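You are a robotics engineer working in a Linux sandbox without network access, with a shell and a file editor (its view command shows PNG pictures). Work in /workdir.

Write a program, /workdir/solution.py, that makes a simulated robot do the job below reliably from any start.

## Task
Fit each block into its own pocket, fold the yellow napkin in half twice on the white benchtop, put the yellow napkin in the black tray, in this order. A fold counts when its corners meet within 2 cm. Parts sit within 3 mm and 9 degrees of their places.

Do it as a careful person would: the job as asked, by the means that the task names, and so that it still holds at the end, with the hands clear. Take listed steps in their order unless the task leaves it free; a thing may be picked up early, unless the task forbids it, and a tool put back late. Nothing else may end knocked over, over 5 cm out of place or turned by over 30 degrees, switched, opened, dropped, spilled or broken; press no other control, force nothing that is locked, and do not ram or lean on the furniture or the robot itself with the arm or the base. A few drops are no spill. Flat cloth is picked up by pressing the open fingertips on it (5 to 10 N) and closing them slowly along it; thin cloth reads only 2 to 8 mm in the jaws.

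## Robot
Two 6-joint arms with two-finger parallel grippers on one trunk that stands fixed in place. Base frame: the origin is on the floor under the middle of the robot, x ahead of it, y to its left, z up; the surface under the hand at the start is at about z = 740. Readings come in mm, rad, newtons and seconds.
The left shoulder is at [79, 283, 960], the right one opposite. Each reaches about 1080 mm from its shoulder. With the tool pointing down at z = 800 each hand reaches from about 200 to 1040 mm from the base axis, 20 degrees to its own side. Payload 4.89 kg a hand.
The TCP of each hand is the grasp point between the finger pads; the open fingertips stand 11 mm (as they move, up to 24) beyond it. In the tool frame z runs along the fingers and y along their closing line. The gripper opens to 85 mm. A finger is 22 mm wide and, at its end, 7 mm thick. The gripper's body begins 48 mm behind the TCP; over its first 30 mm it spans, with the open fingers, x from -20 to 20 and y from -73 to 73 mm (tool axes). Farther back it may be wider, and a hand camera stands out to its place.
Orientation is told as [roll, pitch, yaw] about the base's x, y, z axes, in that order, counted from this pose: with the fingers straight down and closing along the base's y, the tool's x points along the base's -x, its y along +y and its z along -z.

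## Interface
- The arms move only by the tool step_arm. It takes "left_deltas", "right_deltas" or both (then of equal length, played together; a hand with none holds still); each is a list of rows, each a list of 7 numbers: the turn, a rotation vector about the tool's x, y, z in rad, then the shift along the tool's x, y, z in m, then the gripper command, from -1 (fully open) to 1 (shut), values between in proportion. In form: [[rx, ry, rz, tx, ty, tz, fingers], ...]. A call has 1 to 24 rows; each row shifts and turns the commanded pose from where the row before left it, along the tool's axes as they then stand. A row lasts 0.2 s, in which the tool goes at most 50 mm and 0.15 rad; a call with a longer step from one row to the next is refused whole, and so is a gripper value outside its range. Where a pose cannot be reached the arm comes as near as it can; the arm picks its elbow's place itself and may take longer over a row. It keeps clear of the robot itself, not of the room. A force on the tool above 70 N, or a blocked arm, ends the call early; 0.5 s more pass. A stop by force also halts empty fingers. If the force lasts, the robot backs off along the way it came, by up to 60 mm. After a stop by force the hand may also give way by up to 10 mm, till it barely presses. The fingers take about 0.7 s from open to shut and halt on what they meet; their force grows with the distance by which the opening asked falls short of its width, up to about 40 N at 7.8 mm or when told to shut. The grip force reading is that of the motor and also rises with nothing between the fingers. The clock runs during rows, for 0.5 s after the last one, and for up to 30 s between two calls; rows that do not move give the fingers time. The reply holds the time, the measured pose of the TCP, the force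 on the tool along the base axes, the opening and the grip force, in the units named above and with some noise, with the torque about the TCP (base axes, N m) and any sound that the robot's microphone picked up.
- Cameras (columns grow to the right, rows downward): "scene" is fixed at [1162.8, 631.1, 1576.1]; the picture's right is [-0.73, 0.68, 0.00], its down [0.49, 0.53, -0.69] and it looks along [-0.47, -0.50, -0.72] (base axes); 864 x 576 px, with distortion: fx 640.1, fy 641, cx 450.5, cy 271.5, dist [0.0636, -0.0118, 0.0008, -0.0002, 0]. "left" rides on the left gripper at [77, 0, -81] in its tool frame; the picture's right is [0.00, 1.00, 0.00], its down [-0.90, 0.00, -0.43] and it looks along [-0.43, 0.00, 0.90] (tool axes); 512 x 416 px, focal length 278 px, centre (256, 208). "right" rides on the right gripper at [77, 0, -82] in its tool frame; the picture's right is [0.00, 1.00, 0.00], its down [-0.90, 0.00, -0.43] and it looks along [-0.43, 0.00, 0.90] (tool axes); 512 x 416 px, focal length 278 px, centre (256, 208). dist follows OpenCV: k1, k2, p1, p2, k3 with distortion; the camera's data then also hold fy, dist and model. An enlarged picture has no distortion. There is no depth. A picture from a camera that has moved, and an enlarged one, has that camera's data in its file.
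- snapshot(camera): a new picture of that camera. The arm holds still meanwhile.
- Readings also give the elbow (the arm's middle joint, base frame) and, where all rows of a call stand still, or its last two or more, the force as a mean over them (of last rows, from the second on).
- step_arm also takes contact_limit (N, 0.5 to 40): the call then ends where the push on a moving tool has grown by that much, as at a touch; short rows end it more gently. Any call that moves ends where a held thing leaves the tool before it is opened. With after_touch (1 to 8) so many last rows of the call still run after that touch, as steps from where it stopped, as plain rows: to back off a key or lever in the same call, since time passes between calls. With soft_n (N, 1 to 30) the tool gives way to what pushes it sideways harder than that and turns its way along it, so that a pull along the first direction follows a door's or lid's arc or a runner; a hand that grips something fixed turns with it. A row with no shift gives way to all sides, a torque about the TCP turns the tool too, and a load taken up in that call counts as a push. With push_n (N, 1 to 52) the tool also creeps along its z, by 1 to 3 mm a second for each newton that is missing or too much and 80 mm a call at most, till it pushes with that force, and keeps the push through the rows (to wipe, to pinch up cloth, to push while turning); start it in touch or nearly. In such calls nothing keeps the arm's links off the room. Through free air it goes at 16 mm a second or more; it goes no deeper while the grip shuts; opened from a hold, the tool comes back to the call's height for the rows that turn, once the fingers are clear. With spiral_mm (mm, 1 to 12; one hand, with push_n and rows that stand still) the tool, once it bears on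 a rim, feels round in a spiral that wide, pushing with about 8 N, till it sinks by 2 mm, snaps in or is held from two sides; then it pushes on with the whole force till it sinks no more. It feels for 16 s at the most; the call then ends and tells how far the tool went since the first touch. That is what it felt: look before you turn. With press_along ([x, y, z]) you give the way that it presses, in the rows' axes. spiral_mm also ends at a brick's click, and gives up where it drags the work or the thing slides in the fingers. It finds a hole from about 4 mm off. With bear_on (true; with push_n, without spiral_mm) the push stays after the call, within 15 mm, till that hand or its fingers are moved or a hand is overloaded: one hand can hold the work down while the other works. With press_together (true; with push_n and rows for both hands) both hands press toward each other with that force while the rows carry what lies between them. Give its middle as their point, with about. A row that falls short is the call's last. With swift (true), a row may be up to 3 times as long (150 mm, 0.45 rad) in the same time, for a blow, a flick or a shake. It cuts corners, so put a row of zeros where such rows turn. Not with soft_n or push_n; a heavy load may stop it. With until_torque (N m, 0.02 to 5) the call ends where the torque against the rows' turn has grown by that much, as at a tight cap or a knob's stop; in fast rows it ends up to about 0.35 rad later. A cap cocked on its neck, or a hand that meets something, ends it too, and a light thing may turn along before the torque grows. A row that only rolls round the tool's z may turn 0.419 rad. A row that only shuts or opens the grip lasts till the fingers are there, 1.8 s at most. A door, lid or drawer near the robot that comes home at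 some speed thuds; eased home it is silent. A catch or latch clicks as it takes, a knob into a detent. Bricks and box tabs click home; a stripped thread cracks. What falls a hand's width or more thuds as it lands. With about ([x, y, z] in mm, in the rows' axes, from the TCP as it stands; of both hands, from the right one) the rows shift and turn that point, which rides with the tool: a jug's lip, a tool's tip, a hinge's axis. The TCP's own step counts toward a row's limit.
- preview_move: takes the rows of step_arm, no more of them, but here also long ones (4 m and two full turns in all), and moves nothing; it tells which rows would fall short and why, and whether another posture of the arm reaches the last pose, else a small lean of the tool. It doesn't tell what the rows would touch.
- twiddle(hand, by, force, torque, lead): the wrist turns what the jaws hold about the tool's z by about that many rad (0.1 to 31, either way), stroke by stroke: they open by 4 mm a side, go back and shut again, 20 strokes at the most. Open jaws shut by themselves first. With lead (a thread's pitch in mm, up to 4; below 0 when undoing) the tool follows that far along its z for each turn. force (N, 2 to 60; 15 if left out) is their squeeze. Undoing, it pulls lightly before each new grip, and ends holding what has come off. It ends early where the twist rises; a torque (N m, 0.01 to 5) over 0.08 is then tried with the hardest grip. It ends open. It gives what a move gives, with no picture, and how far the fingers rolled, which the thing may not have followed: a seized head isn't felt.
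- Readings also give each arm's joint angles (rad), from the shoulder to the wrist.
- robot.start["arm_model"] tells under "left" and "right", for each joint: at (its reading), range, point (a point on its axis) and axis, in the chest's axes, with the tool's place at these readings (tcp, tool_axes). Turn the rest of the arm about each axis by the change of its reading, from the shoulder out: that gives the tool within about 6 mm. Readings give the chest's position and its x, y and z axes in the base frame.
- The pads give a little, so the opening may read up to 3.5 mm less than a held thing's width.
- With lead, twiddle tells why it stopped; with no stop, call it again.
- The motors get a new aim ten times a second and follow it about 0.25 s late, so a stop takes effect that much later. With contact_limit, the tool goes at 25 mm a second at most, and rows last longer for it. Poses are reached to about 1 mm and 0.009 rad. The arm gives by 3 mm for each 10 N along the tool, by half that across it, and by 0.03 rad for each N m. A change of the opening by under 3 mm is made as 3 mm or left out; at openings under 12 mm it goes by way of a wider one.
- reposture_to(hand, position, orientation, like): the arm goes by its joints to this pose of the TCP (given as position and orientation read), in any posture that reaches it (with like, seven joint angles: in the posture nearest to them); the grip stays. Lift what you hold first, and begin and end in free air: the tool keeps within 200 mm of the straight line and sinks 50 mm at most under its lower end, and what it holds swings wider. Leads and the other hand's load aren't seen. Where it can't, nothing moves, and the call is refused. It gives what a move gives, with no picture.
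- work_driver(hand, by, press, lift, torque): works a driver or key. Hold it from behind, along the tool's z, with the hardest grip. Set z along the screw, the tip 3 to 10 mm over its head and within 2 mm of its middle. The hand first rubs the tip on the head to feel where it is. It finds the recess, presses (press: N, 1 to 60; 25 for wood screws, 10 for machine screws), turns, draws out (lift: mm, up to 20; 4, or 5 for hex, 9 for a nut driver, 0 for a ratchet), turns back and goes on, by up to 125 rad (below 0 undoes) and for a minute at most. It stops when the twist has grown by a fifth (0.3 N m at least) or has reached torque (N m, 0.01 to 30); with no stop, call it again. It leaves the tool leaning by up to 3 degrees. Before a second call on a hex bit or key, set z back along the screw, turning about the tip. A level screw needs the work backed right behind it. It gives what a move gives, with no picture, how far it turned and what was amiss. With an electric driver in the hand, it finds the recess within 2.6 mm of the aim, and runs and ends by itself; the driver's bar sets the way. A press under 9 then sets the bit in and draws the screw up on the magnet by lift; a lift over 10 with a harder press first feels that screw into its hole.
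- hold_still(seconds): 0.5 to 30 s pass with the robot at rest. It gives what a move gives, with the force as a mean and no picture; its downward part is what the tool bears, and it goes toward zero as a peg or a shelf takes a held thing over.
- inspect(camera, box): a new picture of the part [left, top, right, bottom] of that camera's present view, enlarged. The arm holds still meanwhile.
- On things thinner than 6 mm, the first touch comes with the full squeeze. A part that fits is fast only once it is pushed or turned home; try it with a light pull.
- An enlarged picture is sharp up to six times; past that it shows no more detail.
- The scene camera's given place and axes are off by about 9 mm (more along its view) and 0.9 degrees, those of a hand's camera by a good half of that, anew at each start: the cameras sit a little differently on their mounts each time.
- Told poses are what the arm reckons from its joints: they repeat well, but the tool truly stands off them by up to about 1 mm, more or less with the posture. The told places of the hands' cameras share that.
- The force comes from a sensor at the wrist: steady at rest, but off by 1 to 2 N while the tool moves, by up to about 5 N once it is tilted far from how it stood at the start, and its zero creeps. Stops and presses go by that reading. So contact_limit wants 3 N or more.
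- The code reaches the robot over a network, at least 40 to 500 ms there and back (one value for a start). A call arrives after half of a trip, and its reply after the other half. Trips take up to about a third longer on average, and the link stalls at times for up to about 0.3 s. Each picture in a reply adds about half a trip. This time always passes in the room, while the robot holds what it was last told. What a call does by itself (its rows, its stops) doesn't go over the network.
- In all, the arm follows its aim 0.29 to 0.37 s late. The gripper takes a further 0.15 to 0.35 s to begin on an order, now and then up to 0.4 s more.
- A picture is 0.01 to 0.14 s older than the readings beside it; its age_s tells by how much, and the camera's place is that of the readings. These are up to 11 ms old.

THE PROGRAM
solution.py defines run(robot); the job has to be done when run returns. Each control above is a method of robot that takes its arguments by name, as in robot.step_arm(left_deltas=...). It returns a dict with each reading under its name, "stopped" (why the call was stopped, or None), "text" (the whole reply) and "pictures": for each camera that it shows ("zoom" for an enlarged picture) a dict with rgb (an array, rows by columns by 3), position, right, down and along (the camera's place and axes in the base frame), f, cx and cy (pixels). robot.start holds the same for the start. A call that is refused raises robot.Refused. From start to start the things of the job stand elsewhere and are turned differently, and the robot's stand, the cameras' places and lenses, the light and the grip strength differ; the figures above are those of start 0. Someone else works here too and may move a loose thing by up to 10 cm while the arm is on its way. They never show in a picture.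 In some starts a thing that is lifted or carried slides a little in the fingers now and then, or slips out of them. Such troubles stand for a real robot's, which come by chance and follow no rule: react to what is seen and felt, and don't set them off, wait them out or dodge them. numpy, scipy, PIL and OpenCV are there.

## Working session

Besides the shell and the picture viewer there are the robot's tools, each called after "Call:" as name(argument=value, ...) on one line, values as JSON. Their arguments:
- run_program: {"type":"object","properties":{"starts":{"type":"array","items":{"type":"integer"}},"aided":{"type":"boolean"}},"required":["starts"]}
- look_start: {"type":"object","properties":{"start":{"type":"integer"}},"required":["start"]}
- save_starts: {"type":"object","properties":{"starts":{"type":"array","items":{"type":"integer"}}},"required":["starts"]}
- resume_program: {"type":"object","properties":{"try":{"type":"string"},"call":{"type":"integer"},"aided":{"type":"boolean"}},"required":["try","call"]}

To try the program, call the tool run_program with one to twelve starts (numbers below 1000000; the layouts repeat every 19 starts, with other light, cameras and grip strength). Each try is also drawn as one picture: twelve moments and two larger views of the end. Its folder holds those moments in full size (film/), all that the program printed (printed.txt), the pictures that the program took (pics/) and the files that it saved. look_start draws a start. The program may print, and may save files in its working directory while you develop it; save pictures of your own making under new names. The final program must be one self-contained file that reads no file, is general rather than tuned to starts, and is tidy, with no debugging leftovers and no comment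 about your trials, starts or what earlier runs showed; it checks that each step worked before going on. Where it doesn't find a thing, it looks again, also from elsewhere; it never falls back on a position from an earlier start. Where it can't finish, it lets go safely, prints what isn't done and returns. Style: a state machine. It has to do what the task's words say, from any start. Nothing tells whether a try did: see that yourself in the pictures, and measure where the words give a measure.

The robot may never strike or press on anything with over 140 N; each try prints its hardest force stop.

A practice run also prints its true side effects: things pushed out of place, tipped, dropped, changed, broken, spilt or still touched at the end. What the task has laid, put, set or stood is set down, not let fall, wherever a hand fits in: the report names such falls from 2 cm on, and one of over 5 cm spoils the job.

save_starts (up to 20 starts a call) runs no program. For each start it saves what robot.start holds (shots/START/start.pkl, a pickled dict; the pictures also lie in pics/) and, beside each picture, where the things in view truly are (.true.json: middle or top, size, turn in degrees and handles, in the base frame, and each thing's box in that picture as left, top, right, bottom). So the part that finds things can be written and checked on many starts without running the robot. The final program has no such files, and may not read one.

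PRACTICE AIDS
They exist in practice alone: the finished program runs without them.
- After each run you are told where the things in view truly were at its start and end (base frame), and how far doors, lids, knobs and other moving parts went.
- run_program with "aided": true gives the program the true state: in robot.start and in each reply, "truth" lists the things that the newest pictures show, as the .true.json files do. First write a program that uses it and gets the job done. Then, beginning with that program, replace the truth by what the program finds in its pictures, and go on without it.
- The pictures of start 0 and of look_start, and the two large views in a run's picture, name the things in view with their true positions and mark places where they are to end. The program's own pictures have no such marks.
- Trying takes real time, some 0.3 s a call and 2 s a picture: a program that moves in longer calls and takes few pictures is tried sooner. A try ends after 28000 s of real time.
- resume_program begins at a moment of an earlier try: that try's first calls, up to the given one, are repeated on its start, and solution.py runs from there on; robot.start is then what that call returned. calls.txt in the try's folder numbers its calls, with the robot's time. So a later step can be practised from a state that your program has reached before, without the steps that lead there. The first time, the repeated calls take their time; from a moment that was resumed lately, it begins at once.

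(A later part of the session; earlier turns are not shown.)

```bash
cd /workdir && cat src/p2_parts.py src/p4_grips.py src/p7_blocks.py
```

```text
# ---------------------------------------------------------------- the blocks and their board

BLOCK_HEIGHT = 42.0
BLOCK_CHAMFER = 1.3
BOARD_HALF = 84.0
BOARD_HEIGHT = 20.0
POCKET_PITCH = 56.0
POCKET_DEPTH = 13.0
POCKET_PLAY = 0.75


def ring(a, b, corners, phase=0.0):
    t = phase + np.arange(corners) * 2 * np.pi / corners
    return np.column_stack([a * np.cos(t), b * np.sin(t)])


def quad(bottom, top, half_height):
    return np.array([[bottom, -half_height], [top, half_height], [-top, half_height], [-bottom, -half_height]],
                    float)


def grown(polygon, by):
    normals = -left_of(unit(np.roll(polygon, -1, 0) - polygon))
    before = np.roll(normals, 1, 0)
    return polygon + by * (normals + before) / (1 + (normals * before).sum(1))[:, None]


def prism(polygon, low, high):
    return np.vstack([at_height(polygon, low), at_height(polygon, high)])


class Shape:
    """A block: its section, its pocket's cell, how many ways it fits, the closing lines (degrees) along
    which the jaws square it up, those along which they only hold it, and its hue (degrees) and least
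    saturation. Its frame is at mid-height."""

    def __init__(self, name, section, cell, ways, lines, spare_lines, colour):
        self.name, self.section, self.ways, self.colour = name, section, ways, colour
        self.cell = POCKET_PITCH * np.array(cell, float)
        self.lines = [(np.radians(line + flip), line in lines) for line in (*lines, *spare_lines) for flip in (0, 180)]
        self.rim = grown(section, POCKET_PLAY) + self.cell
        end = BLOCK_HEIGHT / 2
        self.corners = np.vstack([prism(section, BLOCK_CHAMFER - end, end - BLOCK_CHAMFER),
                                  prism(grown(section, -BLOCK_CHAMFER), -end, end)])

    def seat(self, board, way=0):
        """The block's frame in its pocket; the board's frame is at the middle of its top."""
        return board @ Frame(at_height(self.cell, BLOCK_HEIGHT / 2 - POCKET_DEPTH),
                             turn(2 * np.pi * way / self.ways))

    def rests(self):
        """The block's frames at rest on a level at z = 0: standing, then lying on each kind of side."""
        frames = [Frame(UP * BLOCK_HEIGHT / 2)]
        count = len(self.section)
        for k in range(count // self.ways):
            a, b = self.section[k], self.section[(k + 1) % count]
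            along = unit(b - a)
            if a @ along < 0 < b @ along:
                inward = left_of(along)
                frames.append(Frame(-UP * (a @ inward), [[*along, 0], [0, 0, -1], [*inward, 0]]))
        return frames


SHAPES = [
    Shape("oblong", quad(19, 19, 9), (0, 0), 2, (0, 90), (), (-95, 0.12)),
    Shape("round", ring(16.5, 16.5, 16), (0, 1), 16, np.arange(11.25, 180, 22.5), (), (125, 0.12)),
    Shape("oval", ring(20, 12, 16), (0, -1), 2, (90,), (0,), (49, 0.25)),
    Shape("half-round", ring(20, 20, 16)[:9] - (0, 9), (1, 0), 1, (90,), (0,), (-25, 0.11)),
    Shape("triangular", ring(21, 21, 3, np.pi / 2), (-1, 0), 3, (30, 90, 150), (), (22, 0.36)),
    Shape("square", quad(14, 14, 14), (-1, 1), 4, (0, 90), (), (2, 0.27)),
    Shape("hexagonal", ring(18, 18, 6), (1, 1), 6, (30, 90, 150), (), (-137, 0.14)),
    Shape("pentagonal", ring(18, 18, 5, np.pi / 2), (-1, -1), 5, (18, 54, 90, 126, 162), (), (180, 0.13)),
    Shape("trapezoid", quad(19, 9, 11), (1, -1), 1, (90,), (0,), None),
]
BOARD_OUTLINE = quad(BOARD_HALF, BOARD_HALF, BOARD_HALF)
BOARD_CORNERS = prism(BOARD_OUTLINE, -BOARD_HEIGHT, 0)


# ---------------------------------------------------------------- choosing a grip on a block

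Grip = namedtuple("Grip", "hold width opening goal cost")
PITCHES = np.radians([0, 10, -10, 20, -20, 30, -26, 38, -31, 45])
LOOK_BACK = 80.0


def surface_points(section, low, high, spacing=5.0):
    """Points on the sides and the top of a prism."""
    edge = np.vstack([np.linspace(a, b, int(length(b - a) / spacing) + 1, endpoint=False)
                      for a, b in zip(section, np.roll(section, -1, 0))])
    middle = section.mean(0)
    rings = int(length(edge - middle).min() / (2 * spacing)) + 1
    top = [at_height(middle + (edge - middle) * k / rings, high) for k in range(rings)]
    return np.vstack(top + [at_height(edge, z) for z in np.linspace(low, high, 4)])


BLOCK_POINTS = {s: surface_points(s.section, -BLOCK_HEIGHT / 2, BLOCK_HEIGHT / 2) for s in SHAPES}
BOARD_POINTS = surface_points(BOARD_OUTLINE, -BOARD_HEIGHT, 0, 6.0)


def hand_room(pose, opening, points, solid=False):
    """The least distance of the hand from the benchtop and from some points; `solid` counts the gap
    between the fingers as part of the hand."""
    boxes = hand_boxes(opening) + solid * [((-11, 11), (-opening / 2, opening / 2), (-45, tip_reach(opening)))]
    boxes = np.sort(np.array(boxes, float), axis=2)
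    middle, half = boxes.mean(2), (boxes[..., 1] - boxes[..., 0]) / 2
    room = (pose.carry(middle)[:, 2] - half @ np.abs(pose.R[2])).min() - BENCH_Z
    near = points[length(points - pose.p) < 190]
    if len(near):
        beyond = np.abs(pose.local(near)[:, None] - middle) - half
        room = min(room, (length(np.maximum(beyond, 0)) + np.minimum(beyond.max(2), 0)).min())
    return room


def jaws_on(shape, line):
    """The point midway between the jaws, and their opening, when they close on a block along a line."""
    across = shape.section @ towards(line)
    along = shape.section @ left_of(towards(line))
    touching = along[(across > across.max() - 0.5) | (across < across.min() + 0.5)]
    middle = towards(line) * (across.max() + across.min()) + left_of(towards(line)) * (touching.max() + touching.min())
    return middle / 2, float(np.ptp(across))


def upright_holds(shape):
    """Tool frames in a standing block's frame, each with the width held and a cost."""
    holds = []
    for line, squares in shape.lines:
        middle, width = jaws_on(shape, line)
        for pitch in PITCHES:
            depth = 10.0 if abs(pitch) < 0.4 else 8.0
            pads = tool_pose(at_height(middle, BLOCK_HEIGHT / 2 - depth), line - np.pi / 2, pitch)
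            holds.append((pads.backed(tip_reach(width) - 10), width, np.degrees(abs(pitch)) + 35 * (not squares)))
    return holds


def raising_holds(shape, block):
    """Holds on a lying block with which it can be stood on its end at -z."""
    holds = []
    for line in heading(np.cross(block.R[2], UP)) + np.array([0, np.pi]):
        middle, width = jaws_on(shape, line)
        for pitch in np.radians([50, 55, 60, 65, -30, -35]):
            for depth in (11.0, 16.0):
                pads = tool_pose(at_height(middle, BLOCK_HEIGHT / 2 - depth), line - np.pi / 2, pitch)
                hold = pads.backed(tip_reach(width) - 10)
                lowest = (block @ hold).carry(box_corners((-11, 11), (0,), (tip_reach(width),)))[:, 2].min()
                lift = max(0.0, block.carry(shape.corners)[:, 2].min() + 1.5 - lowest)
                if (block @ hold).R[2, 2] < -0.45:
                    holds.append((hold.shifted(lift * block.R[2]), width, abs(np.degrees(pitch) - 55) / 3 + depth))
    return holds


def choose_grip(arm, holds, block, goals, around_block, around_goal):
    """The cheapest hold with which the arm can take a block and set it at one of the goals."""
    best = None
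    for hold, width, cost in sorted(holds, key=lambda entry: entry[2]):
        if best and cost >= best.cost:
            break
        pick = block @ hold
        if not arm.reaches(pick, pick.backed(LOOK_BACK), pick.raised(55)):
            continue
        rooms = {opening: min(hand_room(pick.backed(b), opening, around_block) for b in (0, 12, 25))
                 for opening in (width + 18, width + 12, width + 8)}
        opening = max(rooms, key=lambda o: min(rooms[o], 5) + 0.4 * o)
        if rooms[opening] < 0.5:
            continue
        for goal in goals:
            place = goal @ hold
            if not arm.reaches(place, place.raised(45)):
                continue
            swing = abs(arm.angles(place)[0] - arm.angles(pick)[0]) + abs(arm.angles(pick)[0] - arm.angles(arm.pose)[0])
            total = (cost + 3 * swing + 6 * max(0, 5 - rooms[opening]) + (width + 18 - opening)
                     + max(0, 30 - min(arm.slack(place), arm.slack(pick))) / 2
                     + 15 * max(0, max(abs(arm.posture(p).twist) for p in (pick, place)) - 2.5))
            if best and total >= best.cost:
                continue
            room = min(hand_room(place, width + 7, around_goal), arm.ground_room(place), arm.ground_room(pick))
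            total += 4 * max(0, 4 - room)
            if room >= 0.5 and not (best and total >= best.cost):
                best = Grip(hold, width, opening, goal, total)
    return best


# ---------------------------------------------------------------- handling the blocks

CARRY_Z = BENCH_Z + 62 + BLOCK_HEIGHT / 2


class BlockHand:
    """The left hand at work on the blocks. `hold` is the tool's frame in that of the block it holds."""

    def __init__(self, rig, scene):
        self.rig, self.scene, self.arm = rig, scene, rig.left
        self.shape = self.grip = self.hold = None
        self.for_pocket = False

    def seats(self, shape):
        return [shape.seat(self.scene.board, way) for way in range(shape.ways)]

    def grip_for(self, shape, holds, frame, goals):
        """A grip that keeps off the napkin as well, if there is one."""
        hard = self.scene.obstacles(shape)
        return (choose_grip(self.arm, holds, frame, goals, np.vstack([hard, self.scene.napkin_points()]), hard)
                or choose_grip(self.arm, holds, frame, goals, hard, hard))

    def free_places(self, shape, near):
        """Places on the bench with room all round, the handiest first."""
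        front = self.scene.front
        area = Plan((max(front + 70, 400), 20), (max(front + 260, 620), self.scene.board.p[1] + 200), 20.0)
        places = area.places.reshape(-1, 2)
        taken = np.vstack([self.scene.obstacles(shape)[::3], self.scene.napkin_points()[::5]])[:, :2]
        room = length(places[:, None] - taken).min(1)
        order = np.argsort(0.1 * length(places - near[:2]) - np.minimum(room, 110))
        chosen = []
        for place in places[order[room[order] > 45]]:
            if all(length(place - other) > 90 for other in chosen):
                chosen.append(place)
        return chosen[:4]

    def staging_grip(self, shape, frame):
        """A grip with which a block can be stood somewhere from where it can go to its pocket."""
        standing = frame.lean < 0.5
        holds = upright_holds(shape) if standing else raising_holds(shape, frame)
        for place in self.free_places(shape, frame.p):
            stages = [Frame(at_height(place, BENCH_Z + BLOCK_HEIGHT / 2), turn(yaw))
                      for yaw in np.radians(np.arange(0, 360, 30))]
            onward = [(self.grip_for(shape, upright_holds(shape), stage, self.seats(shape)), stage) for stage in stages]
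            good = [stage for grip, stage in onward if grip]
            grip = good and self.grip_for(shape, holds, frame, good)
            if grip or not standing and (grip := self.grip_for(shape, holds, frame, stages)):
                return grip
        return None

    def plan(self):
        """Choose the next block and its grip. Far pockets come first, while the hand can lean over the near ones."""
        scene = self.scene
        for shape in sorted(scene.loose, key=lambda s: -length(s.seat(scene.board).p - self.arm.base)):
            frame = scene.loose[shape]
            grip = frame.lean < 0.5 and self.grip_for(shape, upright_holds(shape), frame, self.seats(shape))
            self.for_pocket = bool(grip)
            grip = grip or self.staging_grip(shape, frame)
            if grip:
                self.shape, self.grip = shape, grip
                return
        raise Trouble("no block can be gripped")

    def take(self):
        """Grip the chosen block and lift it; False if it has been moved in the meantime."""
        rig, scene, arm, shape, grip = self.rig, self.scene, self.arm, self.shape, self.grip
        arm.order = grip.opening
        rig.travel(arm, (scene.loose[shape] @ grip.hold).backed(LOOK_BACK))
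        seen = scene.track(shape, 0.55)
        if seen is None:
            return False
        scene.loose[shape] = seen
        pick = seen @ grip.hold
        rig.go({arm: [pick.backed(32)]})
        touched = rig.move({arm: [pick]}, step=5, contact_limit=5)
        again = None if touched else scene.track(shape, 0.3)
        if again is None or length(again.p - seen.p) > 3:
            rig.go({arm: [arm.pose.backed(45)]}, step=20)
            return False
        rig.set_fingers({arm: 0})
        self.hold = self.squared(seen.inverse() @ arm.pose)
        del scene.loose[shape]
        self.check_width()
        rig.go({arm: [arm.pose.raised(max(30.0, CARRY_Z - seen.p[2]))]}, step=(20,), rest=1)
        self.check_hold(*scene.look(self.held().carry(shape.corners * 1.5)))
        return True

    def squared(self, hold):
        """A measured hold, after the closing jaws have centred the block and squared it up."""
        planned = self.grip.hold
        line = planned.R[:, 1]
        return Frame(hold.p - line * ((hold.p - planned.p) @ line), planned.R)

    def held(self):
        return self.arm.pose @ self.hold.inverse()

    def check_width(self):
        if not -5.0 < self.arm.opening - self.grip.width < 3.0:
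            raise Trouble(f"the jaws read {self.arm.opening:.0f} mm on the {self.shape.name} block")

    def check_hold(self, picture, colours):
        """See whether the block has slid in the fingers, and correct the hold if so."""
        self.check_width()
        expected = self.held()
        axes = picture.tool.R
        near = fit_block(picture, self.shape, expected, freedoms((3, 0.5, 3), (0.01, 0.08, 0.02), axes),
                         (4, 2, 1, 0.8), inner=True)
        far = fit_block(picture, self.shape, expected, freedoms((8, 0.5, 8), (0.01, 0.25, 0.05), axes),
                        (12, 8, 5, 3, 1.5, 0.8), inner=True)
        fit = far if far.support > near.support + 0.1 else near
        slid = length(fit.frame.p - expected.p) > 2.0 or length(rotvec_of(fit.frame.R @ expected.R.T)) > 0.07
        if slid and fit.support > 0.55:
            self.hold = fit.frame.inverse() @ self.arm.pose

    def bring_over(self, goal):
        """Carry the block over everything to above a goal."""
        arm = self.arm
        above = (goal @ self.hold).raised(CARRY_Z - goal.p[2])
        self.rig.go({arm: self.rig.crossing(arm, above, above.p[2])}, step=40, rest=1)
        self.check_width()

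    def fit(self):
        """Put the held block into its pocket and let go; False if it will not go in."""
        rig, scene, arm, shape = self.rig, self.scene, self.arm, self.shape
        in_board = scene.board.inverse() @ self.grip.goal
        for _ in range(3):
            self.bring_over(scene.board @ in_board)
            both = np.vstack([scene.board.carry(BOARD_CORNERS), self.held().carry(shape.corners)])
            picture, colours = scene.look(both)
            self.check_hold(picture, colours)
            if not scene.track_board(picture, {**scene.blocks(), shape: self.held()}):
                scene.find_board()
                continue
            place = scene.board @ in_board @ self.hold
            if not arm.reaches(place, margin=0) or hand_room(place, self.grip.width + 7, scene.obstacles()) < -1:
                return False
            rig.go({arm: [place.raised(POCKET_DEPTH + 22), place.raised(POCKET_DEPTH + 10)]}, step=12)
            rig.move({arm: [place.raised(-6)]}, step=2.5, contact_limit=4)
            for feeling in (dict(push_n=6), dict(push_n=10, spiral_mm=3)):
                if arm.pose.p[2] - place.p[2] > 4:
                    rig.play({arm: [arm.still()] * 5}, press_along=straight_down(arm.pose), **feeling)
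            self.check_width()
            if arm.pose.p[2] - place.p[2] <= 4:
                self.release()
                return True
        return False

    def set_down(self, goal):
        """Stand the held block on the bench."""
        arm, shape = self.arm, self.shape
        self.bring_over(goal)
        self.check_hold(*self.scene.look(self.held().carry(shape.corners * 1.5)))
        place = goal @ self.hold
        self.rig.go({arm: [place.raised(16)]}, step=20)
        self.rig.move({arm: [place.raised(-10)]}, step=4, contact_limit=4)
        self.scene.loose[shape] = goal
        self.release()

    def set_aside(self):
        """Put whatever the hand holds down on a free place, turned as it is."""
        held = self.held()
        low = held.carry(self.shape.corners)[:, 2].min()
        for place in self.free_places(self.shape, held.p) + [held.p]:
            pose = self.arm.pose.shifted(at_height(place[:2] - held.p[:2], BENCH_Z - low))
            if self.arm.reaches(pose, margin=0):
                self.rig.move({self.arm: self.rig.crossing(self.arm, pose.raised(25), pose.p[2] + 62)}, step=35)
                self.rig.move({self.arm: [pose.raised(-15)]}, step=5, contact_limit=4)
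                break
        self.release()

    def release(self):
        arm = self.arm
        self.hold = None
        self.rig.set_fingers({arm: min(FULL_OPENING, max(arm.opening, self.grip.width) + 7)})
        self.rig.go({arm: [arm.pose.raised(25), arm.pose.raised(65)]}, step=(12, 25), rest=1)

    def check_seated(self):
        """Look whether the block that was just let go sits in its pocket."""
        scene, seat = self.scene, self.shape.seat(self.scene.board)
        picture, colours = scene.look(seat.carry(self.shape.corners * 2.2))
        scene.track_board(picture, {**scene.blocks(), self.shape: seat})
        if scene.shows_seated(picture, colours, self.shape):
            scene.seated.add(self.shape)
        return self.shape in scene.seated
```

```bash
cd /workdir && cat src/p6_survey.py && cat dev/res_136.py dev/mkres.py dev/tail.py
```

```text
# ---------------------------------------------------------------- what is known of the bench

SIDEWAYS = -np.pi / 2
BEHIND_TRAY = 245.0


class Scene:
    """Where things stand, and the looking with the left hand's camera that finds it out."""

    def __init__(self, rig):
        self.rig, self.arm = rig, rig.left
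        self.tints = {name: bench_tint(picture) for name, picture in rig.lens.items()}
        self.board = self.tray = self.front = self.side = self.napkin = None
        self.loose, self.seated = {}, set()

    def blocks(self, but=None):
        frames = {**self.loose, **{shape: shape.seat(self.board) for shape in self.seated}}
        return {shape: frame for shape, frame in frames.items() if shape is not but}

    def obstacles(self, but=None):
        """Points on the hard things that stand on the bench."""
        points = [frame.carry(BLOCK_POINTS[shape]) for shape, frame in self.blocks(but).items()]
        return np.vstack([self.board.carry(BOARD_POINTS), self.tray.carry(TRAY_POINTS), *points])

    def napkin_points(self):
        return at_height(self.napkin.plan.places[::3, ::3][self.napkin.depth[::3, ::3] > 6], BENCH_Z + 22)

    def look(self, points=None):
        picture = self.rig.view(self.arm, points)
        return picture, Colours(picture, self.tints[self.arm.name])

    def look_from(self, pose, points=None):
        self.rig.travel(self.arm, self.arm.drawn_in(pose))
        return self.look(points)

    def hint(self, spot):
        picture = self.rig.overview()
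        return spot(picture, Colours(picture, self.tints["scene"]))

    def search(self, thing, spot, hint, yaw=0.0):
        """Look for a thing near a hint, then all over the bench; gives what `spot` makes of it."""
        sides = (350, 100, 550, -150) if yaw == 0 else (-50, -250, 200, 450)
        places = [(x, y) for y in sides for x in (620, 850, 420)]
        if hint is not None:
            places = [hint[:2], hint[:2] - (60, 0)] + places
        for place in places:
            found = spot(*self.look_from(self.arm.facing(at_height(place, BENCH_Z), 400, yaw)))
            if found is not None:
                return found
        raise Trouble(f"{thing} is nowhere to be seen")

    # The fixed things

    def find_board(self):
        def spot(picture, colours):
            fits = [fit_board(picture, guess, {shape: shape.seat(guess) for shape in self.seated},
                              freedoms((5, 5, 5), (0.01, 0.01, 0.06)), (6, 4, 2.5, 1.5, 1))
                    for guess in (self.board, spot_board(picture, colours)) if guess is not None]
            fit = max(fits, key=lambda fit: fit.support, default=None)
            if fit is None or fit.support < 0.4:
                return None
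            return Frame(at_height(fit.frame.p, BENCH_Z + BOARD_HEIGHT), turn(fit.frame.yaw))

        hint = self.board or self.hint(spot_board)
        self.board = self.search("the board", spot, hint and hint.p)

    def track_board(self, picture, blocks):
        """Follow the board, which may have been nudged; False if the picture does not show it clearly."""
        near, far = (fit_board(picture, self.board, blocks, on_level(reaches[0], 0.05), reaches)
                     for reaches in ((4, 2.5, 1.5, 1), (12, 8, 5, 3, 1.5, 1)))
        fit = far if far.support > near.support + 0.1 else near
        if fit.support > 0.35:
            self.board = fit.frame
        return fit.support > 0.35

    def calibrate(self):
        """Find how the camera truly sits on the hand, from several views of the board."""
        arm, middle = self.arm, self.board.p
        azimuth = arm.posture(tool_pose(middle)).azimuth
        poses = [arm.facing(middle + (-170, y, 0), 330, 0.0) for y in (140, -110)]
        poses += [arm.facing(middle, distance, azimuth + swing)
                  for swing, distance in ((0, 260), (1.5, 170), (0, 170), (-1.5, 170))]
        sightings = []
        for pose in poses:
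            picture, _ = self.look_from(pose, self.board.carry(BOARD_CORNERS * 1.25))
            fit = fit_board(picture, self.board, {}, freedoms((8, 8, 8), (0.015, 0.015, 0.04)),
                            (14, 9, 6, 4, 2.5, 1.5, 1))
            if fit.support > 0.45:
                sightings.append((picture, fit.matches))
        if len(sightings) < 5:
            raise Trouble("the board was not made out in enough views")
        fix, board, residue = camera_fix(sightings, self.board)
        if residue > 0.35:
            raise Trouble("the views of the board disagree")
        arm.fix, self.board = fix, board

    def find_front(self):
        x = max((self.hint(bench_edge) or 0) + 40, 380)
        self.front = self.search("the bench's front edge", bench_edge, np.array([x, 100]))

    def find_side(self):
        """Find the bench's right edge behind the tray."""
        x, y = self.tray.p[:2] + (BEHIND_TRAY, -TRAY_HALF)
        spot = partial(bench_edge, plan=Plan((x - 80, y - 400), (x + 80, y), 3.0), axis=1)
        self.side = self.search("the bench's right edge", spot, np.array([x, y]), SIDEWAYS)

    def inland(self, place):
        """How far a place is from those edges of the bench that the napkin comes near."""
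        return min(place[0] - self.front, np.inf if self.side is None else place[1] - self.side)

    def spot_tray(self, picture, colours):
        return track_tray(picture, colours, self.tray, morph(yellowness(colours) > 0.15, cv2.MORPH_DILATE, 4))

    def find_tray(self):
        hint = self.tray or self.hint(spot_tray)
        self.tray = self.search("the tray", self.spot_tray, hint and hint.p + (0, 170, 0), SIDEWAYS)

    # The blocks

    def hiding(self, picture, shape, frame):
        """Where other blocks stand in front of one."""
        distance = length(frame.p - picture.camera.p)
        nearer = {s: f for s, f in self.blocks(shape).items() if length(f.p - picture.camera.p) < distance}
        return blocks_mask(picture, nearer)

    def shows_seated(self, picture, colours, shape):
        """Whether a picture shows a block down in its pocket. The pocket's floor has the block's colour too."""
        seat = shape.seat(self.board)
        hidden = self.hiding(picture, shape, seat)
        whole = picture.outline_mask(seat.carry(shape.corners))
        pocket, top = (picture.outline_mask(self.board.carry(at_height(rim, 0)))
                       for rim in (grown(shape.rim, 1.5), BOARD_OUTLINE))
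        proud = whole & top & ~pocket & ~hidden & ~picture.hand
        own = colours.of_block(shape, 0, 1) if shape.colour else colours.saturation < 0.15
        if proud.sum() <= 0.12 * whole.sum() or own[proud].mean() < 0.35:
            return False
        fit = fit_block(picture, shape, seat, freedoms((1, 1, 4), (0.03, 0.03, 0.05)), (4, 2, 1), hidden, inner=True)
        return fit.support > 0.42 and length(fit.frame.p - seat.p) < 3.0 and fit.frame.lean < 0.09

    def check_pockets(self):
        """Look at the board from several sides to see which blocks sit in their pockets."""
        self.find_board()
        azimuth = self.arm.posture(tool_pose(self.board.p)).azimuth
        found = set()
        for swing, ahead in ((0.0, 100), (1.2, 100), (-1.2, 100), (0.6, 30)):
            pose = self.arm.facing(self.board.p - ahead * at_height(towards(azimuth + swing), 0), 210, azimuth + swing)
            picture, colours = self.look_from(pose, self.board.carry(prism(BOARD_OUTLINE * 1.1, -BOARD_HEIGHT, 30)))
            self.track_board(picture, self.blocks())
            found |= {shape for shape in SHAPES if shape not in found and self.shows_seated(picture, colours, shape)}
            if swing and found >= self.seated or len(found) == len(SHAPES):
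                break
        self.seated = found
        self.loose = {shape: frame for shape, frame in self.loose.items() if shape not in found}

    def find_blocks(self):
        """Find the blocks whose places are not known, looking from as many places as it takes."""
        wanted = [shape for shape in SHAPES if shape not in self.blocks()]
        near = [(self.front + x, y) for x in (70, 250) for y in (390, 130)]
        wider = [(self.front + x, y) for y in (600, -120, 260) for x in (40, 220, 400)]
        best = {}
        for count, place in enumerate(near + [self.board.p[:2] - (70, 0)] + wider):
            enough = 0.75 if count < 5 else 0.55
            wanted = [shape for shape in wanted if shape not in best or best[shape].support < enough]
            if not wanted:
                break
            picture, colours = self.look_from(self.arm.facing(at_height(place, BENCH_Z), 270, 0.0))
            middle = picture.on_level(picture.size * (0.5, 0.4), BENCH_Z)
            for shape in wanted:
                fit = find_block(picture, colours, shape, self.board, middle, 380, self.blocks())
                if fit and (shape not in best or fit.support > best[shape].support):
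                    best[shape] = fit
        self.loose.update({shape: fit.frame for shape, fit in best.items()})

    def track(self, shape, least):
        """Look closely at a loose block; gives its frame, or None if it is no longer where it was."""
        frame = self.loose[shape]
        picture, colours = self.look(frame.carry(shape.corners * 1.8))
        hidden = self.hiding(picture, shape, frame)
        fit = fit_block(picture, shape, frame, on_level(3, 0.1 * (shape.ways < 8)), (4, 2, 1), hidden)
        return fit.frame if fit.support * colour_share(picture, colours, shape, fit.frame, hidden) > least else None

    def refind(self, shape):
        """Look for a block round the place where it was; it counts as lost if it isn't there."""
        last = self.loose.pop(shape)
        pose = self.arm.facing(at_height(last.p, BENCH_Z) - (30, 0, 0), 210, 0.0)
        fit = find_block(*self.look_from(pose), shape, self.board, last.p, 170, self.blocks())
        if fit and fit.support > 0.55:
            self.loose[shape] = fit.frame

    # The napkin

    def spot_napkin(self, picture, colours, plan=WORKSPACE, layers=1):
        excluded = blocks_mask(picture, self.blocks()) | picture.outline_mask(self.board.carry(BOARD_CORNERS * 1.02))
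        return see_cloth(picture, colours, plan, excluded, layers)

    def find_napkin(self, hint=None, layers=1):
        """See the whole napkin from above, and the tray too if it shows."""
        def spot(picture, colours):
            self.tray = self.spot_tray(picture, colours) or self.tray
            return self.spot_napkin(picture, colours)

        if hint is None:
            hint = getattr(self.napkin or self.hint(self.spot_napkin), "middle", None)
        rough = self.search("the napkin", spot, hint, SIDEWAYS)
        views = (430, SIDEWAYS, 50), (500, SIDEWAYS, 90), (470, 0.0, 70), (520, -0.8, 70)
        for distance, yaw, ahead in (*views, (None, 0, 0)):
            if rough.whole:
                box = prism(rough.outline + 30 * unit(rough.outline - rough.middle), BENCH_Z, BENCH_Z + 30)
                reach = np.ptp(rough.outline, axis=0) / 2 + 40
                plan = Plan(rough.middle - reach, rough.middle + reach, 1.25)
                cloth = self.spot_napkin(*self.look(box), plan, layers)
                if cloth and cloth.whole:
                    self.napkin = cloth
                    return cloth
            if distance:
                target = at_height(rough.middle - ahead * towards(yaw), BENCH_Z)
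                rough = spot(*self.look_from(self.arm.facing(target, distance, yaw))) or rough
        raise Trouble("part of the napkin stays hidden")
_D={'model': {'left': {'at': [-0.05044, 0.30491, 0.0, 1.62455, 1.92894, 1.57115, -0.04835], 'range': [[-2.96706, 2.96706], [-1.65806, 1.95477], [0.0, 0.0], [0.03491, 2.86234], [-1.15192, 4.76475], [-2.96706, 2.96706], [-3.05433, 3.05433]], 'point': [[60.0, 420.0, 0.0], [67.0, 282.2, 0.0], [67.0, 282.2, 0.0], [187.8, 419.4, 405.4], [554.4, 437.9, 267.7], [560.8, 311.1, 267.7], [660.6, 316.1, 167.7]], 'axis': [[0.0, 0.0, -1.0], [-0.0504, 0.9987, 0.0], [0.0, 0.0, 0.0], [-0.0504, 0.9987, 0.0], [0.0504, -0.9987, 0.0], [0.9987, 0.0504, -0.0007], [0.0007, -0.0003, 1.0]], 'slides': [False, False, False, False, False, False, False], 'tcp': [660.5, 316.2, 25.6], 'tool_axes': [[-1.0, -0.002, 0.0007], [-0.002, 1.0, 0.0003], [-0.0007, 0.0003, -1.0]]}, 'right': {'at': [-0.05498, 0.07086, 0.0, 1.80013, 1.87082, 1.57062, -0.05428], 'range': [[-2.96706, 2.96706], [-1.65806, 1.95477], [0.0, 0.0], [0.03491, 2.86234], [-1.15192, 4.76475], [-2.96706, 2.96706], [-3.05433, 3.05433]], 'point': [[60.0, -420.0, 0.0], [67.6, -282.2, 0.0], [67.6, -282.2, 0.0], [90.5, -414.7, 423.9], [464.4, -435.2, 308.0], [471.3, -308.4, 308.0], [571.2, -313.9, 208.0]], 'axis': [[0.0, 0.0, 1.0], [0.0549, 0.9985, 0.0], [0.0, 0.0, 0.0], [0.0549, 0.9985, 0.0], [-0.0549, -0.9985, 0.0], [-0.9985, 0.0549, 0.0002], [-0.0002, 0.0003, -1.0]], 'slides': [False, False, False, False, False, False, False], 'tcp': [571.1, -313.8, 65.9], 'tool_axes': [[-1.0, 0.0006, 0.0002], [0.0006, 1.0, 0.0003], [-0.0002, 0.0003, -1.0]]}}, 'chest': [0.1, 0.1, 959.9], 'fix': [[-1.0383368475141557, -1.188976368844002, -2.2624652668300747], [[0.9999369902964945, -0.005342930254698952, -0.00987261531114273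], [0.005359089884581546, 0.999984342159164, 0.0016110841421615551], [0.009863852817097537, -0.0016638908610757115, 0.9999499666857363]]], 'tints': {'scene': [1.0426008968609866, 1.0037593984962405, 0.9540000000000001], 'left': [1.0524590163934426, 1.015748031496063, 0.9313725490196079]}, 'board': [728.0, 159.0, 175.0], 'tray': [670.0, -485.0]}
def resumed(robot):
    _pk.dump(_D,open('shim.pkl','wb'))
    class P:
        Refused=robot.Refused
        def __getattr__(s,n): return getattr(robot,n)
    p=P(); r=dict(robot.hold_still(seconds=0.5)); pics={}
    for c in ('left','right','scene'):
        q=robot.snapshot(camera=c); pics[c]=q['pictures'][c]; _note(q)
    r.update(arm_model=_D['model'],pictures=pics); r['chest position']=_D['chest']; p.start=r
    job=Job(p); S=job.scene; job.rig.left.fix=Frame(*_D['fix']); S.tints.update({k:np.array(v) for k,v in _D['tints'].items()})
    S.board=Frame([*_D['board'][:2],760],turn(np.radians(_D['board'][2]))); S.tray=Frame([*_D['tray'],740]); S.front=473.0; S.seated=set(SHAPES)
    _SC[0]=S; return job
def run(robot):
    resumed(robot).run(State.CHECK_QUARTER)
# python3 dev/mkres.py RUN START CALL -> dev/res_START.py
exec(open('dev/common.py').read())
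run,st,call=map(int,sys.argv[1:4]); S=pickle.load(open(f'shots/{st}/start.pkl','rb')); _,T=start(st)
fs=[f for f in sorted(glob.glob(f'runs/{run:03d}_start{st}/k/*.pkl')) if int(f[-7:-4])<=call]; tints={}
for f in fs:
    k=pickle.load(open(f,'rb')); T.update({t['name']:t for t in k['truth'] or []})
    if k['tint'] is not None: tints[k['camera']]=np.array(k['tint']).tolist()
b=T[[n for n in T if 'board' in n][0]]; tr=[t for n,t in T.items() if 'tray' in n][0]; tr0=[t for n,t in start(st)[1].items() if 'tray' in n][0]
D=dict(model=S['arm_model'],chest=S['chest position'],fix=[np.array(x).tolist() for x in k['fix']['left']],tints=tints,board=[*b['centre'][:2],b['yaw']],tray=list(tr['top'][:2]))
src=open('dev/resume521.py').read().split('\n',1)[1].replace("_D['tray'][0]-197",str(tr0['top'][0]-197))
open(f'dev/res_{st}.py','w').write('_D='+repr(json.loads(json.dumps(D,default=lambda a:np.array(a).tolist())))+'\n'+src); print(D['board'],D['tray'],tr0['top'])
_run=run
def run(robot):
    try: _run(robot)
    except Exception as e:
        log('CRASH',_tbk.format_exc()); _b.print('CRASH',repr(e)[:80])
```

```bash
cd /workdir && cat dev/hooks.py; cat dev/sb.py; cat dev/b2.py
```

```text
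# ---- dev hooks
import builtins as _b, traceback as _tbk, pickle as _pk, time as _time, os as _os
_LOG=open('log.txt','w'); _T0=_time.time(); _N=[0]; _TRUTH={}; _NOW=[0.0]
def log(*a):
    _b.print('[%d %.0fs/%.0f]'%(_N[0],_NOW[0],_time.time()-_T0),*[np.round(x,2).tolist() if isinstance(x,(np.ndarray,float,np.floating)) else x for x in a],file=_LOG,flush=True)
def _note(r):
    for t in r.get('truth',[]) or []: _TRUTH[t['name']]=t
_call=Rig.call
def _logged(self,control,**kw):
    _N[0]+=1
    r=_call(self,control,**kw); _note(r); _NOW[0]=r.get('t') or _NOW[0]
    if control not in('snapshot','inspect'):
        arms=[a for a in self.arms if a.name+'_deltas' in kw]
        extra=[l for l in r['text'].split('\n') if not l.startswith(('t:','left_','right_','chest','left joints','right joints'))]
        log(' ',control,max([len(v) for k,v in kw.items() if k.endswith('deltas')]+[0]),{k:v for k,v in kw.items() if not k.endswith('deltas')} or '',
            *['%s p%s a%s f%s t%.2f w%.1f'%(a.name[0],a.pose.p.tolist(),tool_angles(a.pose).round(3).tolist(),a.force.round(1).tolist(),a.torque[0],a.opening) for a in arms],*[e[:200] for e in extra])
    else:
        name=list(r['pictures'])[0]; d=dict(r['pictures'][name]); 
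        d['rgb']=cv2.imencode('.png',d['rgb'])[1]
        _os.makedirs('k',exist_ok=True)
        _pk.dump(dict(data=d,camera=kw['camera'],truth=r.get('truth'),reply={k:v for k,v in self.reply.items() if k not in('pictures','text','truth')},
                      fix={a.name:(a.fix.p,a.fix.R) for a in self.arms},mount={a.name:(a.mount.p,a.mount.R) for a in self.arms},tag=_TAG[0],tint=_SC[0].tints.get(kw['camera']) if _SC[0] else None),open('k/%03d.pkl'%_N[0],'wb'))
        log('  pic',kw['camera'],_TAG[0])
    return r
_TAG=['']
Rig.call=_logged
_init=Rig.__init__
def _init2(self,robot):
    _init(self,robot); _note(robot.start); log('begin',_time.strftime('%H:%M:%S'))
Rig.__init__=_init2
def print(*a): log('PRINT',*a)
def _tb(sh):
    t=_TRUTH.get(sh.name+' block')
    if not t: return None
    R=turn(np.radians(t['yaw'])); c=(sh.section.max(0)+sh.section.min(0))/2
    return Frame(np.array(t['centre'])-R@at_height(c,0),R)
_SC=[None]
def _wrapstate(name):
    f=getattr(Job,name)
    def g(self):
        _SC[0]=self.scene; _TAG[0]=name; h=self.block_hand
        log('STATE',name,h.shape.name if h.shape and 'block' in name else '')
        r=f(self)
        if name=='choose_block' and r is State.TAKE_BLOCK: log('GRIP',h.shape.name,'pocket' if h.for_pocket else 'STAGE','w',h.grip.width,'cost',h.grip.cost,np.degrees(tool_angles(h.grip.hold)).round())
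        if name=='find_blocks': log('FOUND',len(self.scene.seated),{s.name[:4]:(round(float(length(f.p-_tb(s).p)),1) if _tb(s) else '?') for s,f in self.scene.loose.items()})
        return r
    setattr(Job,name,g)
for _s in State:
    if hasattr(Job,_s.name.lower()): _wrapstate(_s.name.lower())
_ch=BlockHand.check_hold
def _ch2(self,p,c):
    e=self.held(); old=self.hold; _ch(self,p,c); t=_tb(self.shape)
    log('HOLD',self.shape.name,'CHANGED' if self.hold is not old else 'kept','now-exp',self.held().p-e.p,np.degrees(rotvec_of(self.held().R@e.R.T)).round(),'true-exp',(t.p-e.p) if t else '',_TRUTH.get(self.shape.name+' block',{}).get('tilt'))
BlockHand.check_hold=_ch2
_tr=Scene.track
def _tr2(self,shape,least):
    f=self.loose[shape]; r=_tr(self,shape,least); t=_tb(shape)
    log('TRACK',shape.name,least,'LOST' if r is None else 'ok','true-last',(t.p-f.p) if t else '', 'true-seen',(t.p-r.p) if t and r else ''); return r
Scene.track=_tr2
def nap(): return _TRUTH['yellow napkin']
def own(): return np.array(nap()['own_corners'])
def lognap(tag):
    n=nap(); O=own(); log('NAP',tag,np.int32(O).tolist(),'open',n['lies_open'],'top',n['top_z'])
def gaps(tag):
    O=own(); D=length(O[:,None]-O); log('GAPS',tag,np.int32(D[np.triu_indices(4,1)]).tolist(),'MAX %.0f'%D.max(),np.int32(np.round(O[1:]-O[0])).tolist() if D.max()<80 else '')
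_sn=Job.see_napkin
def _sn2(self,*a):
    s=_sn(self,*a); c=s.cloth; aided='yellow napkin' in _TRUTH
    if aided: lognap(_TAG[0])
    log('CLOTH area',c.area/340**2,'sides',np.int32(length(s.sides)),'misfit %.0f'%s.misfit,'hems',[(int(h.span),sum(h.cornered)) for h in c.hems[:4]])
    try:
        if c.area>0.7*340**2: log('LACKS',[np.int32(np.round(s.weave(k,5).lacks[:,0])).tolist() for k in range(4)],[bool(s.open_from(k)) for k in range(4)])
        if _TAG[0]=='check_half':
            log('MISMATCH %.1f'%s.mismatch(s.side_facing(self.hems_way)))
        if _TAG[0]=='check_tray': log('TRAY',np.int32(self.scene.tray.local(at_height(s.corners,740))[:,:2]).tolist(),np.int32(np.array(nap()['corners'])-[*_TRUTH['kit tray']['top'][:2],740]).tolist() if aided else '')
    except Exception as e: log('ERR',repr(e))
    if _TAG[0].startswith(('check','stow','fold_tw','pat_d')):
        if aided: gaps(_TAG[0])
        O=own()[:,:2] if aided else s.corners
        if _TAG[0]=='check_half': O=s.corners
        t=_TAG[0]; _TAG[0]='s_'+t; self.rig.overview(prism(np.vstack([s.corners+25,s.corners-25]),740,770)); _TAG[0]=t
    return s
Job.see_napkin=_sn2
def glance(H,tag):
    t=_TAG[0]; _TAG[0]=tag; P=np.array([tip_of(a)[:2] for a in H.holds]); z=max(tip_of(a)[2] for a in H.holds)
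    H.rig.overview(prism(np.vstack([P+90,P-90]),740,z+20)); _TAG[0]=t
    if 'yellow napkin' in _TRUTH: lognap(tag)
_pi=NapkinHands.pinch
def _pi2(self,g,*f):
    log('PINCH line %.2f cost %.2f'%(g.line-ACROSS,g.cost),*[(a.name[0],g.places[a].round().tolist(),np.round(h,2).tolist(),'corner at %.0f'%length(own()[:,:2]-g.places[a]).min() if 'yellow napkin' in _TRUTH else '') for a,h in g.holds.items()])
    try: _pi(self,g,*f)
    finally: log('PINCHED',[a.opening for a in g.holds])
    if False:
        t=_TAG[0]; _TAG[0]='p_'+t
        for a in g.holds:
            p=tip_of(a); y=a.pose.R[:,1]; self.rig.view(a,np.array([p+70*y,p-70*y,p+UP*30,p-UP*20]))
        _TAG[0]=t
NapkinHands.pinch=_pi2
_sf=NapkinHands.take_edge
def _sf2(self,ledge,least):
    arm=self.rig.right
    try: return _sf(self,ledge,least)
    finally:
        log('FACES',arm.name,arm.opening,'pitch %.2f'%arm.pose.lean,ledge.p[:2].round())
        t=_TAG[0]; _TAG[0]='g_'+t; self.rig.view(arm); _TAG[0]=t
NapkinHands.take_edge=_sf2
_ha=NapkinHands.hang
def _ha2(self,here,start):
    _ha(self,here,start)
    if _TAG[0]!='spread': glance(self,'h_'+_TAG[0])
NapkinHands.hang=_ha2
_dt=NapkinHands.draw_taut
def _dt2(self,*s):
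    r=_dt(self,*s); log('TAUT',r); return r
NapkinHands.draw_taut=_dt2

_tu=NapkinHands.tug
def _tu2(self,g,puller,by):
    log('TUG by %.0f'%by,puller.name[0],*[(a.name[0],g.places[a].round().tolist(),np.round(h,2).tolist()) for a,h in g.holds.items()]); _tu(self,g,puller,by)
NapkinHands.tug=_tu2
_sm=Job.smooth
def _sm2(self):
    log('SLACK',[[int(s.amount) for s in g] for g in self.sheet.slacks()]); return _sm(self)
Job.smooth=_sm2
_fe=Job.far_end
def _fe2(self,inland,depth):
    f=self.sheet.end(inland); log('FAR',f.p[:2],'over',-self.ledge.local(f.carry((-depth,0,0)))[0],'yaw',f.yaw); return _fe(self,inland,depth)
Job.far_end=_fe2
_ir=NapkinHands.iron
def _ir2(self,c,o,level=0.0,press=True):
    log('IRON',c,o,level,press); _ir(self,c,o,level,press)
NapkinHands.iron=_ir2
exec(open('dev/common.py').read())
import re
for d in sorted(glob.glob('runs/09[0-9]_start*')+glob.glob('runs/089_start*')+glob.glob('runs/086_start*')):
    if not os.path.exists(d+'/log.txt'): continue
    for l in open(d+'/log.txt'):
        m=re.match(r'\[(\d+) .*GAPS (check_[qt]\w+) .*MAX (\d+)',l)
        if not m or (d[5:8]=='086' and 'tray' in m.group(2)): continue
        p,k=kpic(d+'/k/%03d.pkl'%int(m.group(1))); O=np.array(k['T']['yellow napkin']['own_corners']); mid=np.array(k['T']['yellow napkin']['centre'])[:2]
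        c=see_cloth(p,Colours(p,k['tint']),Plan(mid-140,mid+140,1.25),np.zeros(p.hand.shape,bool),4)
        if c is None: continue
        s=Sheet(c); side=int(length(s.corners-np.median(O[:,:2],0)).argmin()); u,v=s.outward(side),s.outward(side-1)
        P=np.c_[O[:,:2]@u,O[:,:2]@v]; P=P.max(0)-P
        print(d[5:8]+d[14:],m.group(2)[6],m.group(3),'pale',np.int32(np.round(s.setbacks(side,(1,1)))),'yel',np.int32(np.round(s.setbacks(side,(0,0)))),'true',[(i,*np.int32(np.round(P[i])).tolist(),int(O[i,2]-740)) for i in np.argsort(-O[:,2]).tolist()])
LIMIT=3000
def _corner(job,tag,pitch):
    try:
        c=own().mean(0); s=job.sheet; arm=job.rig.left
        k=min(s.corners,key=lambda q:length(q-c[:2])); yaw=heading(s.middle-k); p=at_height(k,745)
        for dy in (0,0.5,-0.5):
            pose=tool_pose(p-at_height(15*towards(yaw+dy),0),yaw+dy,-pitch).backed(110)
            if arm.reaches(pose) and job.rig.allows(arm,job.rig.crossing(arm,pose)):
                t=_TAG[0]; _TAG[0]=tag
                job.rig.travel(arm,pose); job.rig.view(arm,prism(np.array([k+55,k-55,k+(55,-55),k-(55,-55)]),740,760)); _TAG[0]=t
                break
    except Exception as e: log('ERR corner',repr(e))
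_q2,_q3=Job.check_quarter,Job.check_tray
def q2(self):
    r=_q2(self)
    if r is State.SLIDE_TO_EDGE: _corner(self,'o_check_q',0.4)
    return r
def q3(self):
    r=_q3(self); _corner(self,'o_check_t',0.1)
    if r is State.FIND_BLOCKS and _time.time()-_T0<LIMIT-1100:
        log('AGAIN'); self.stowed=False; return State.SHAKE_OUT
    return r
Job.check_quarter,Job.check_tray=q2,q3
```

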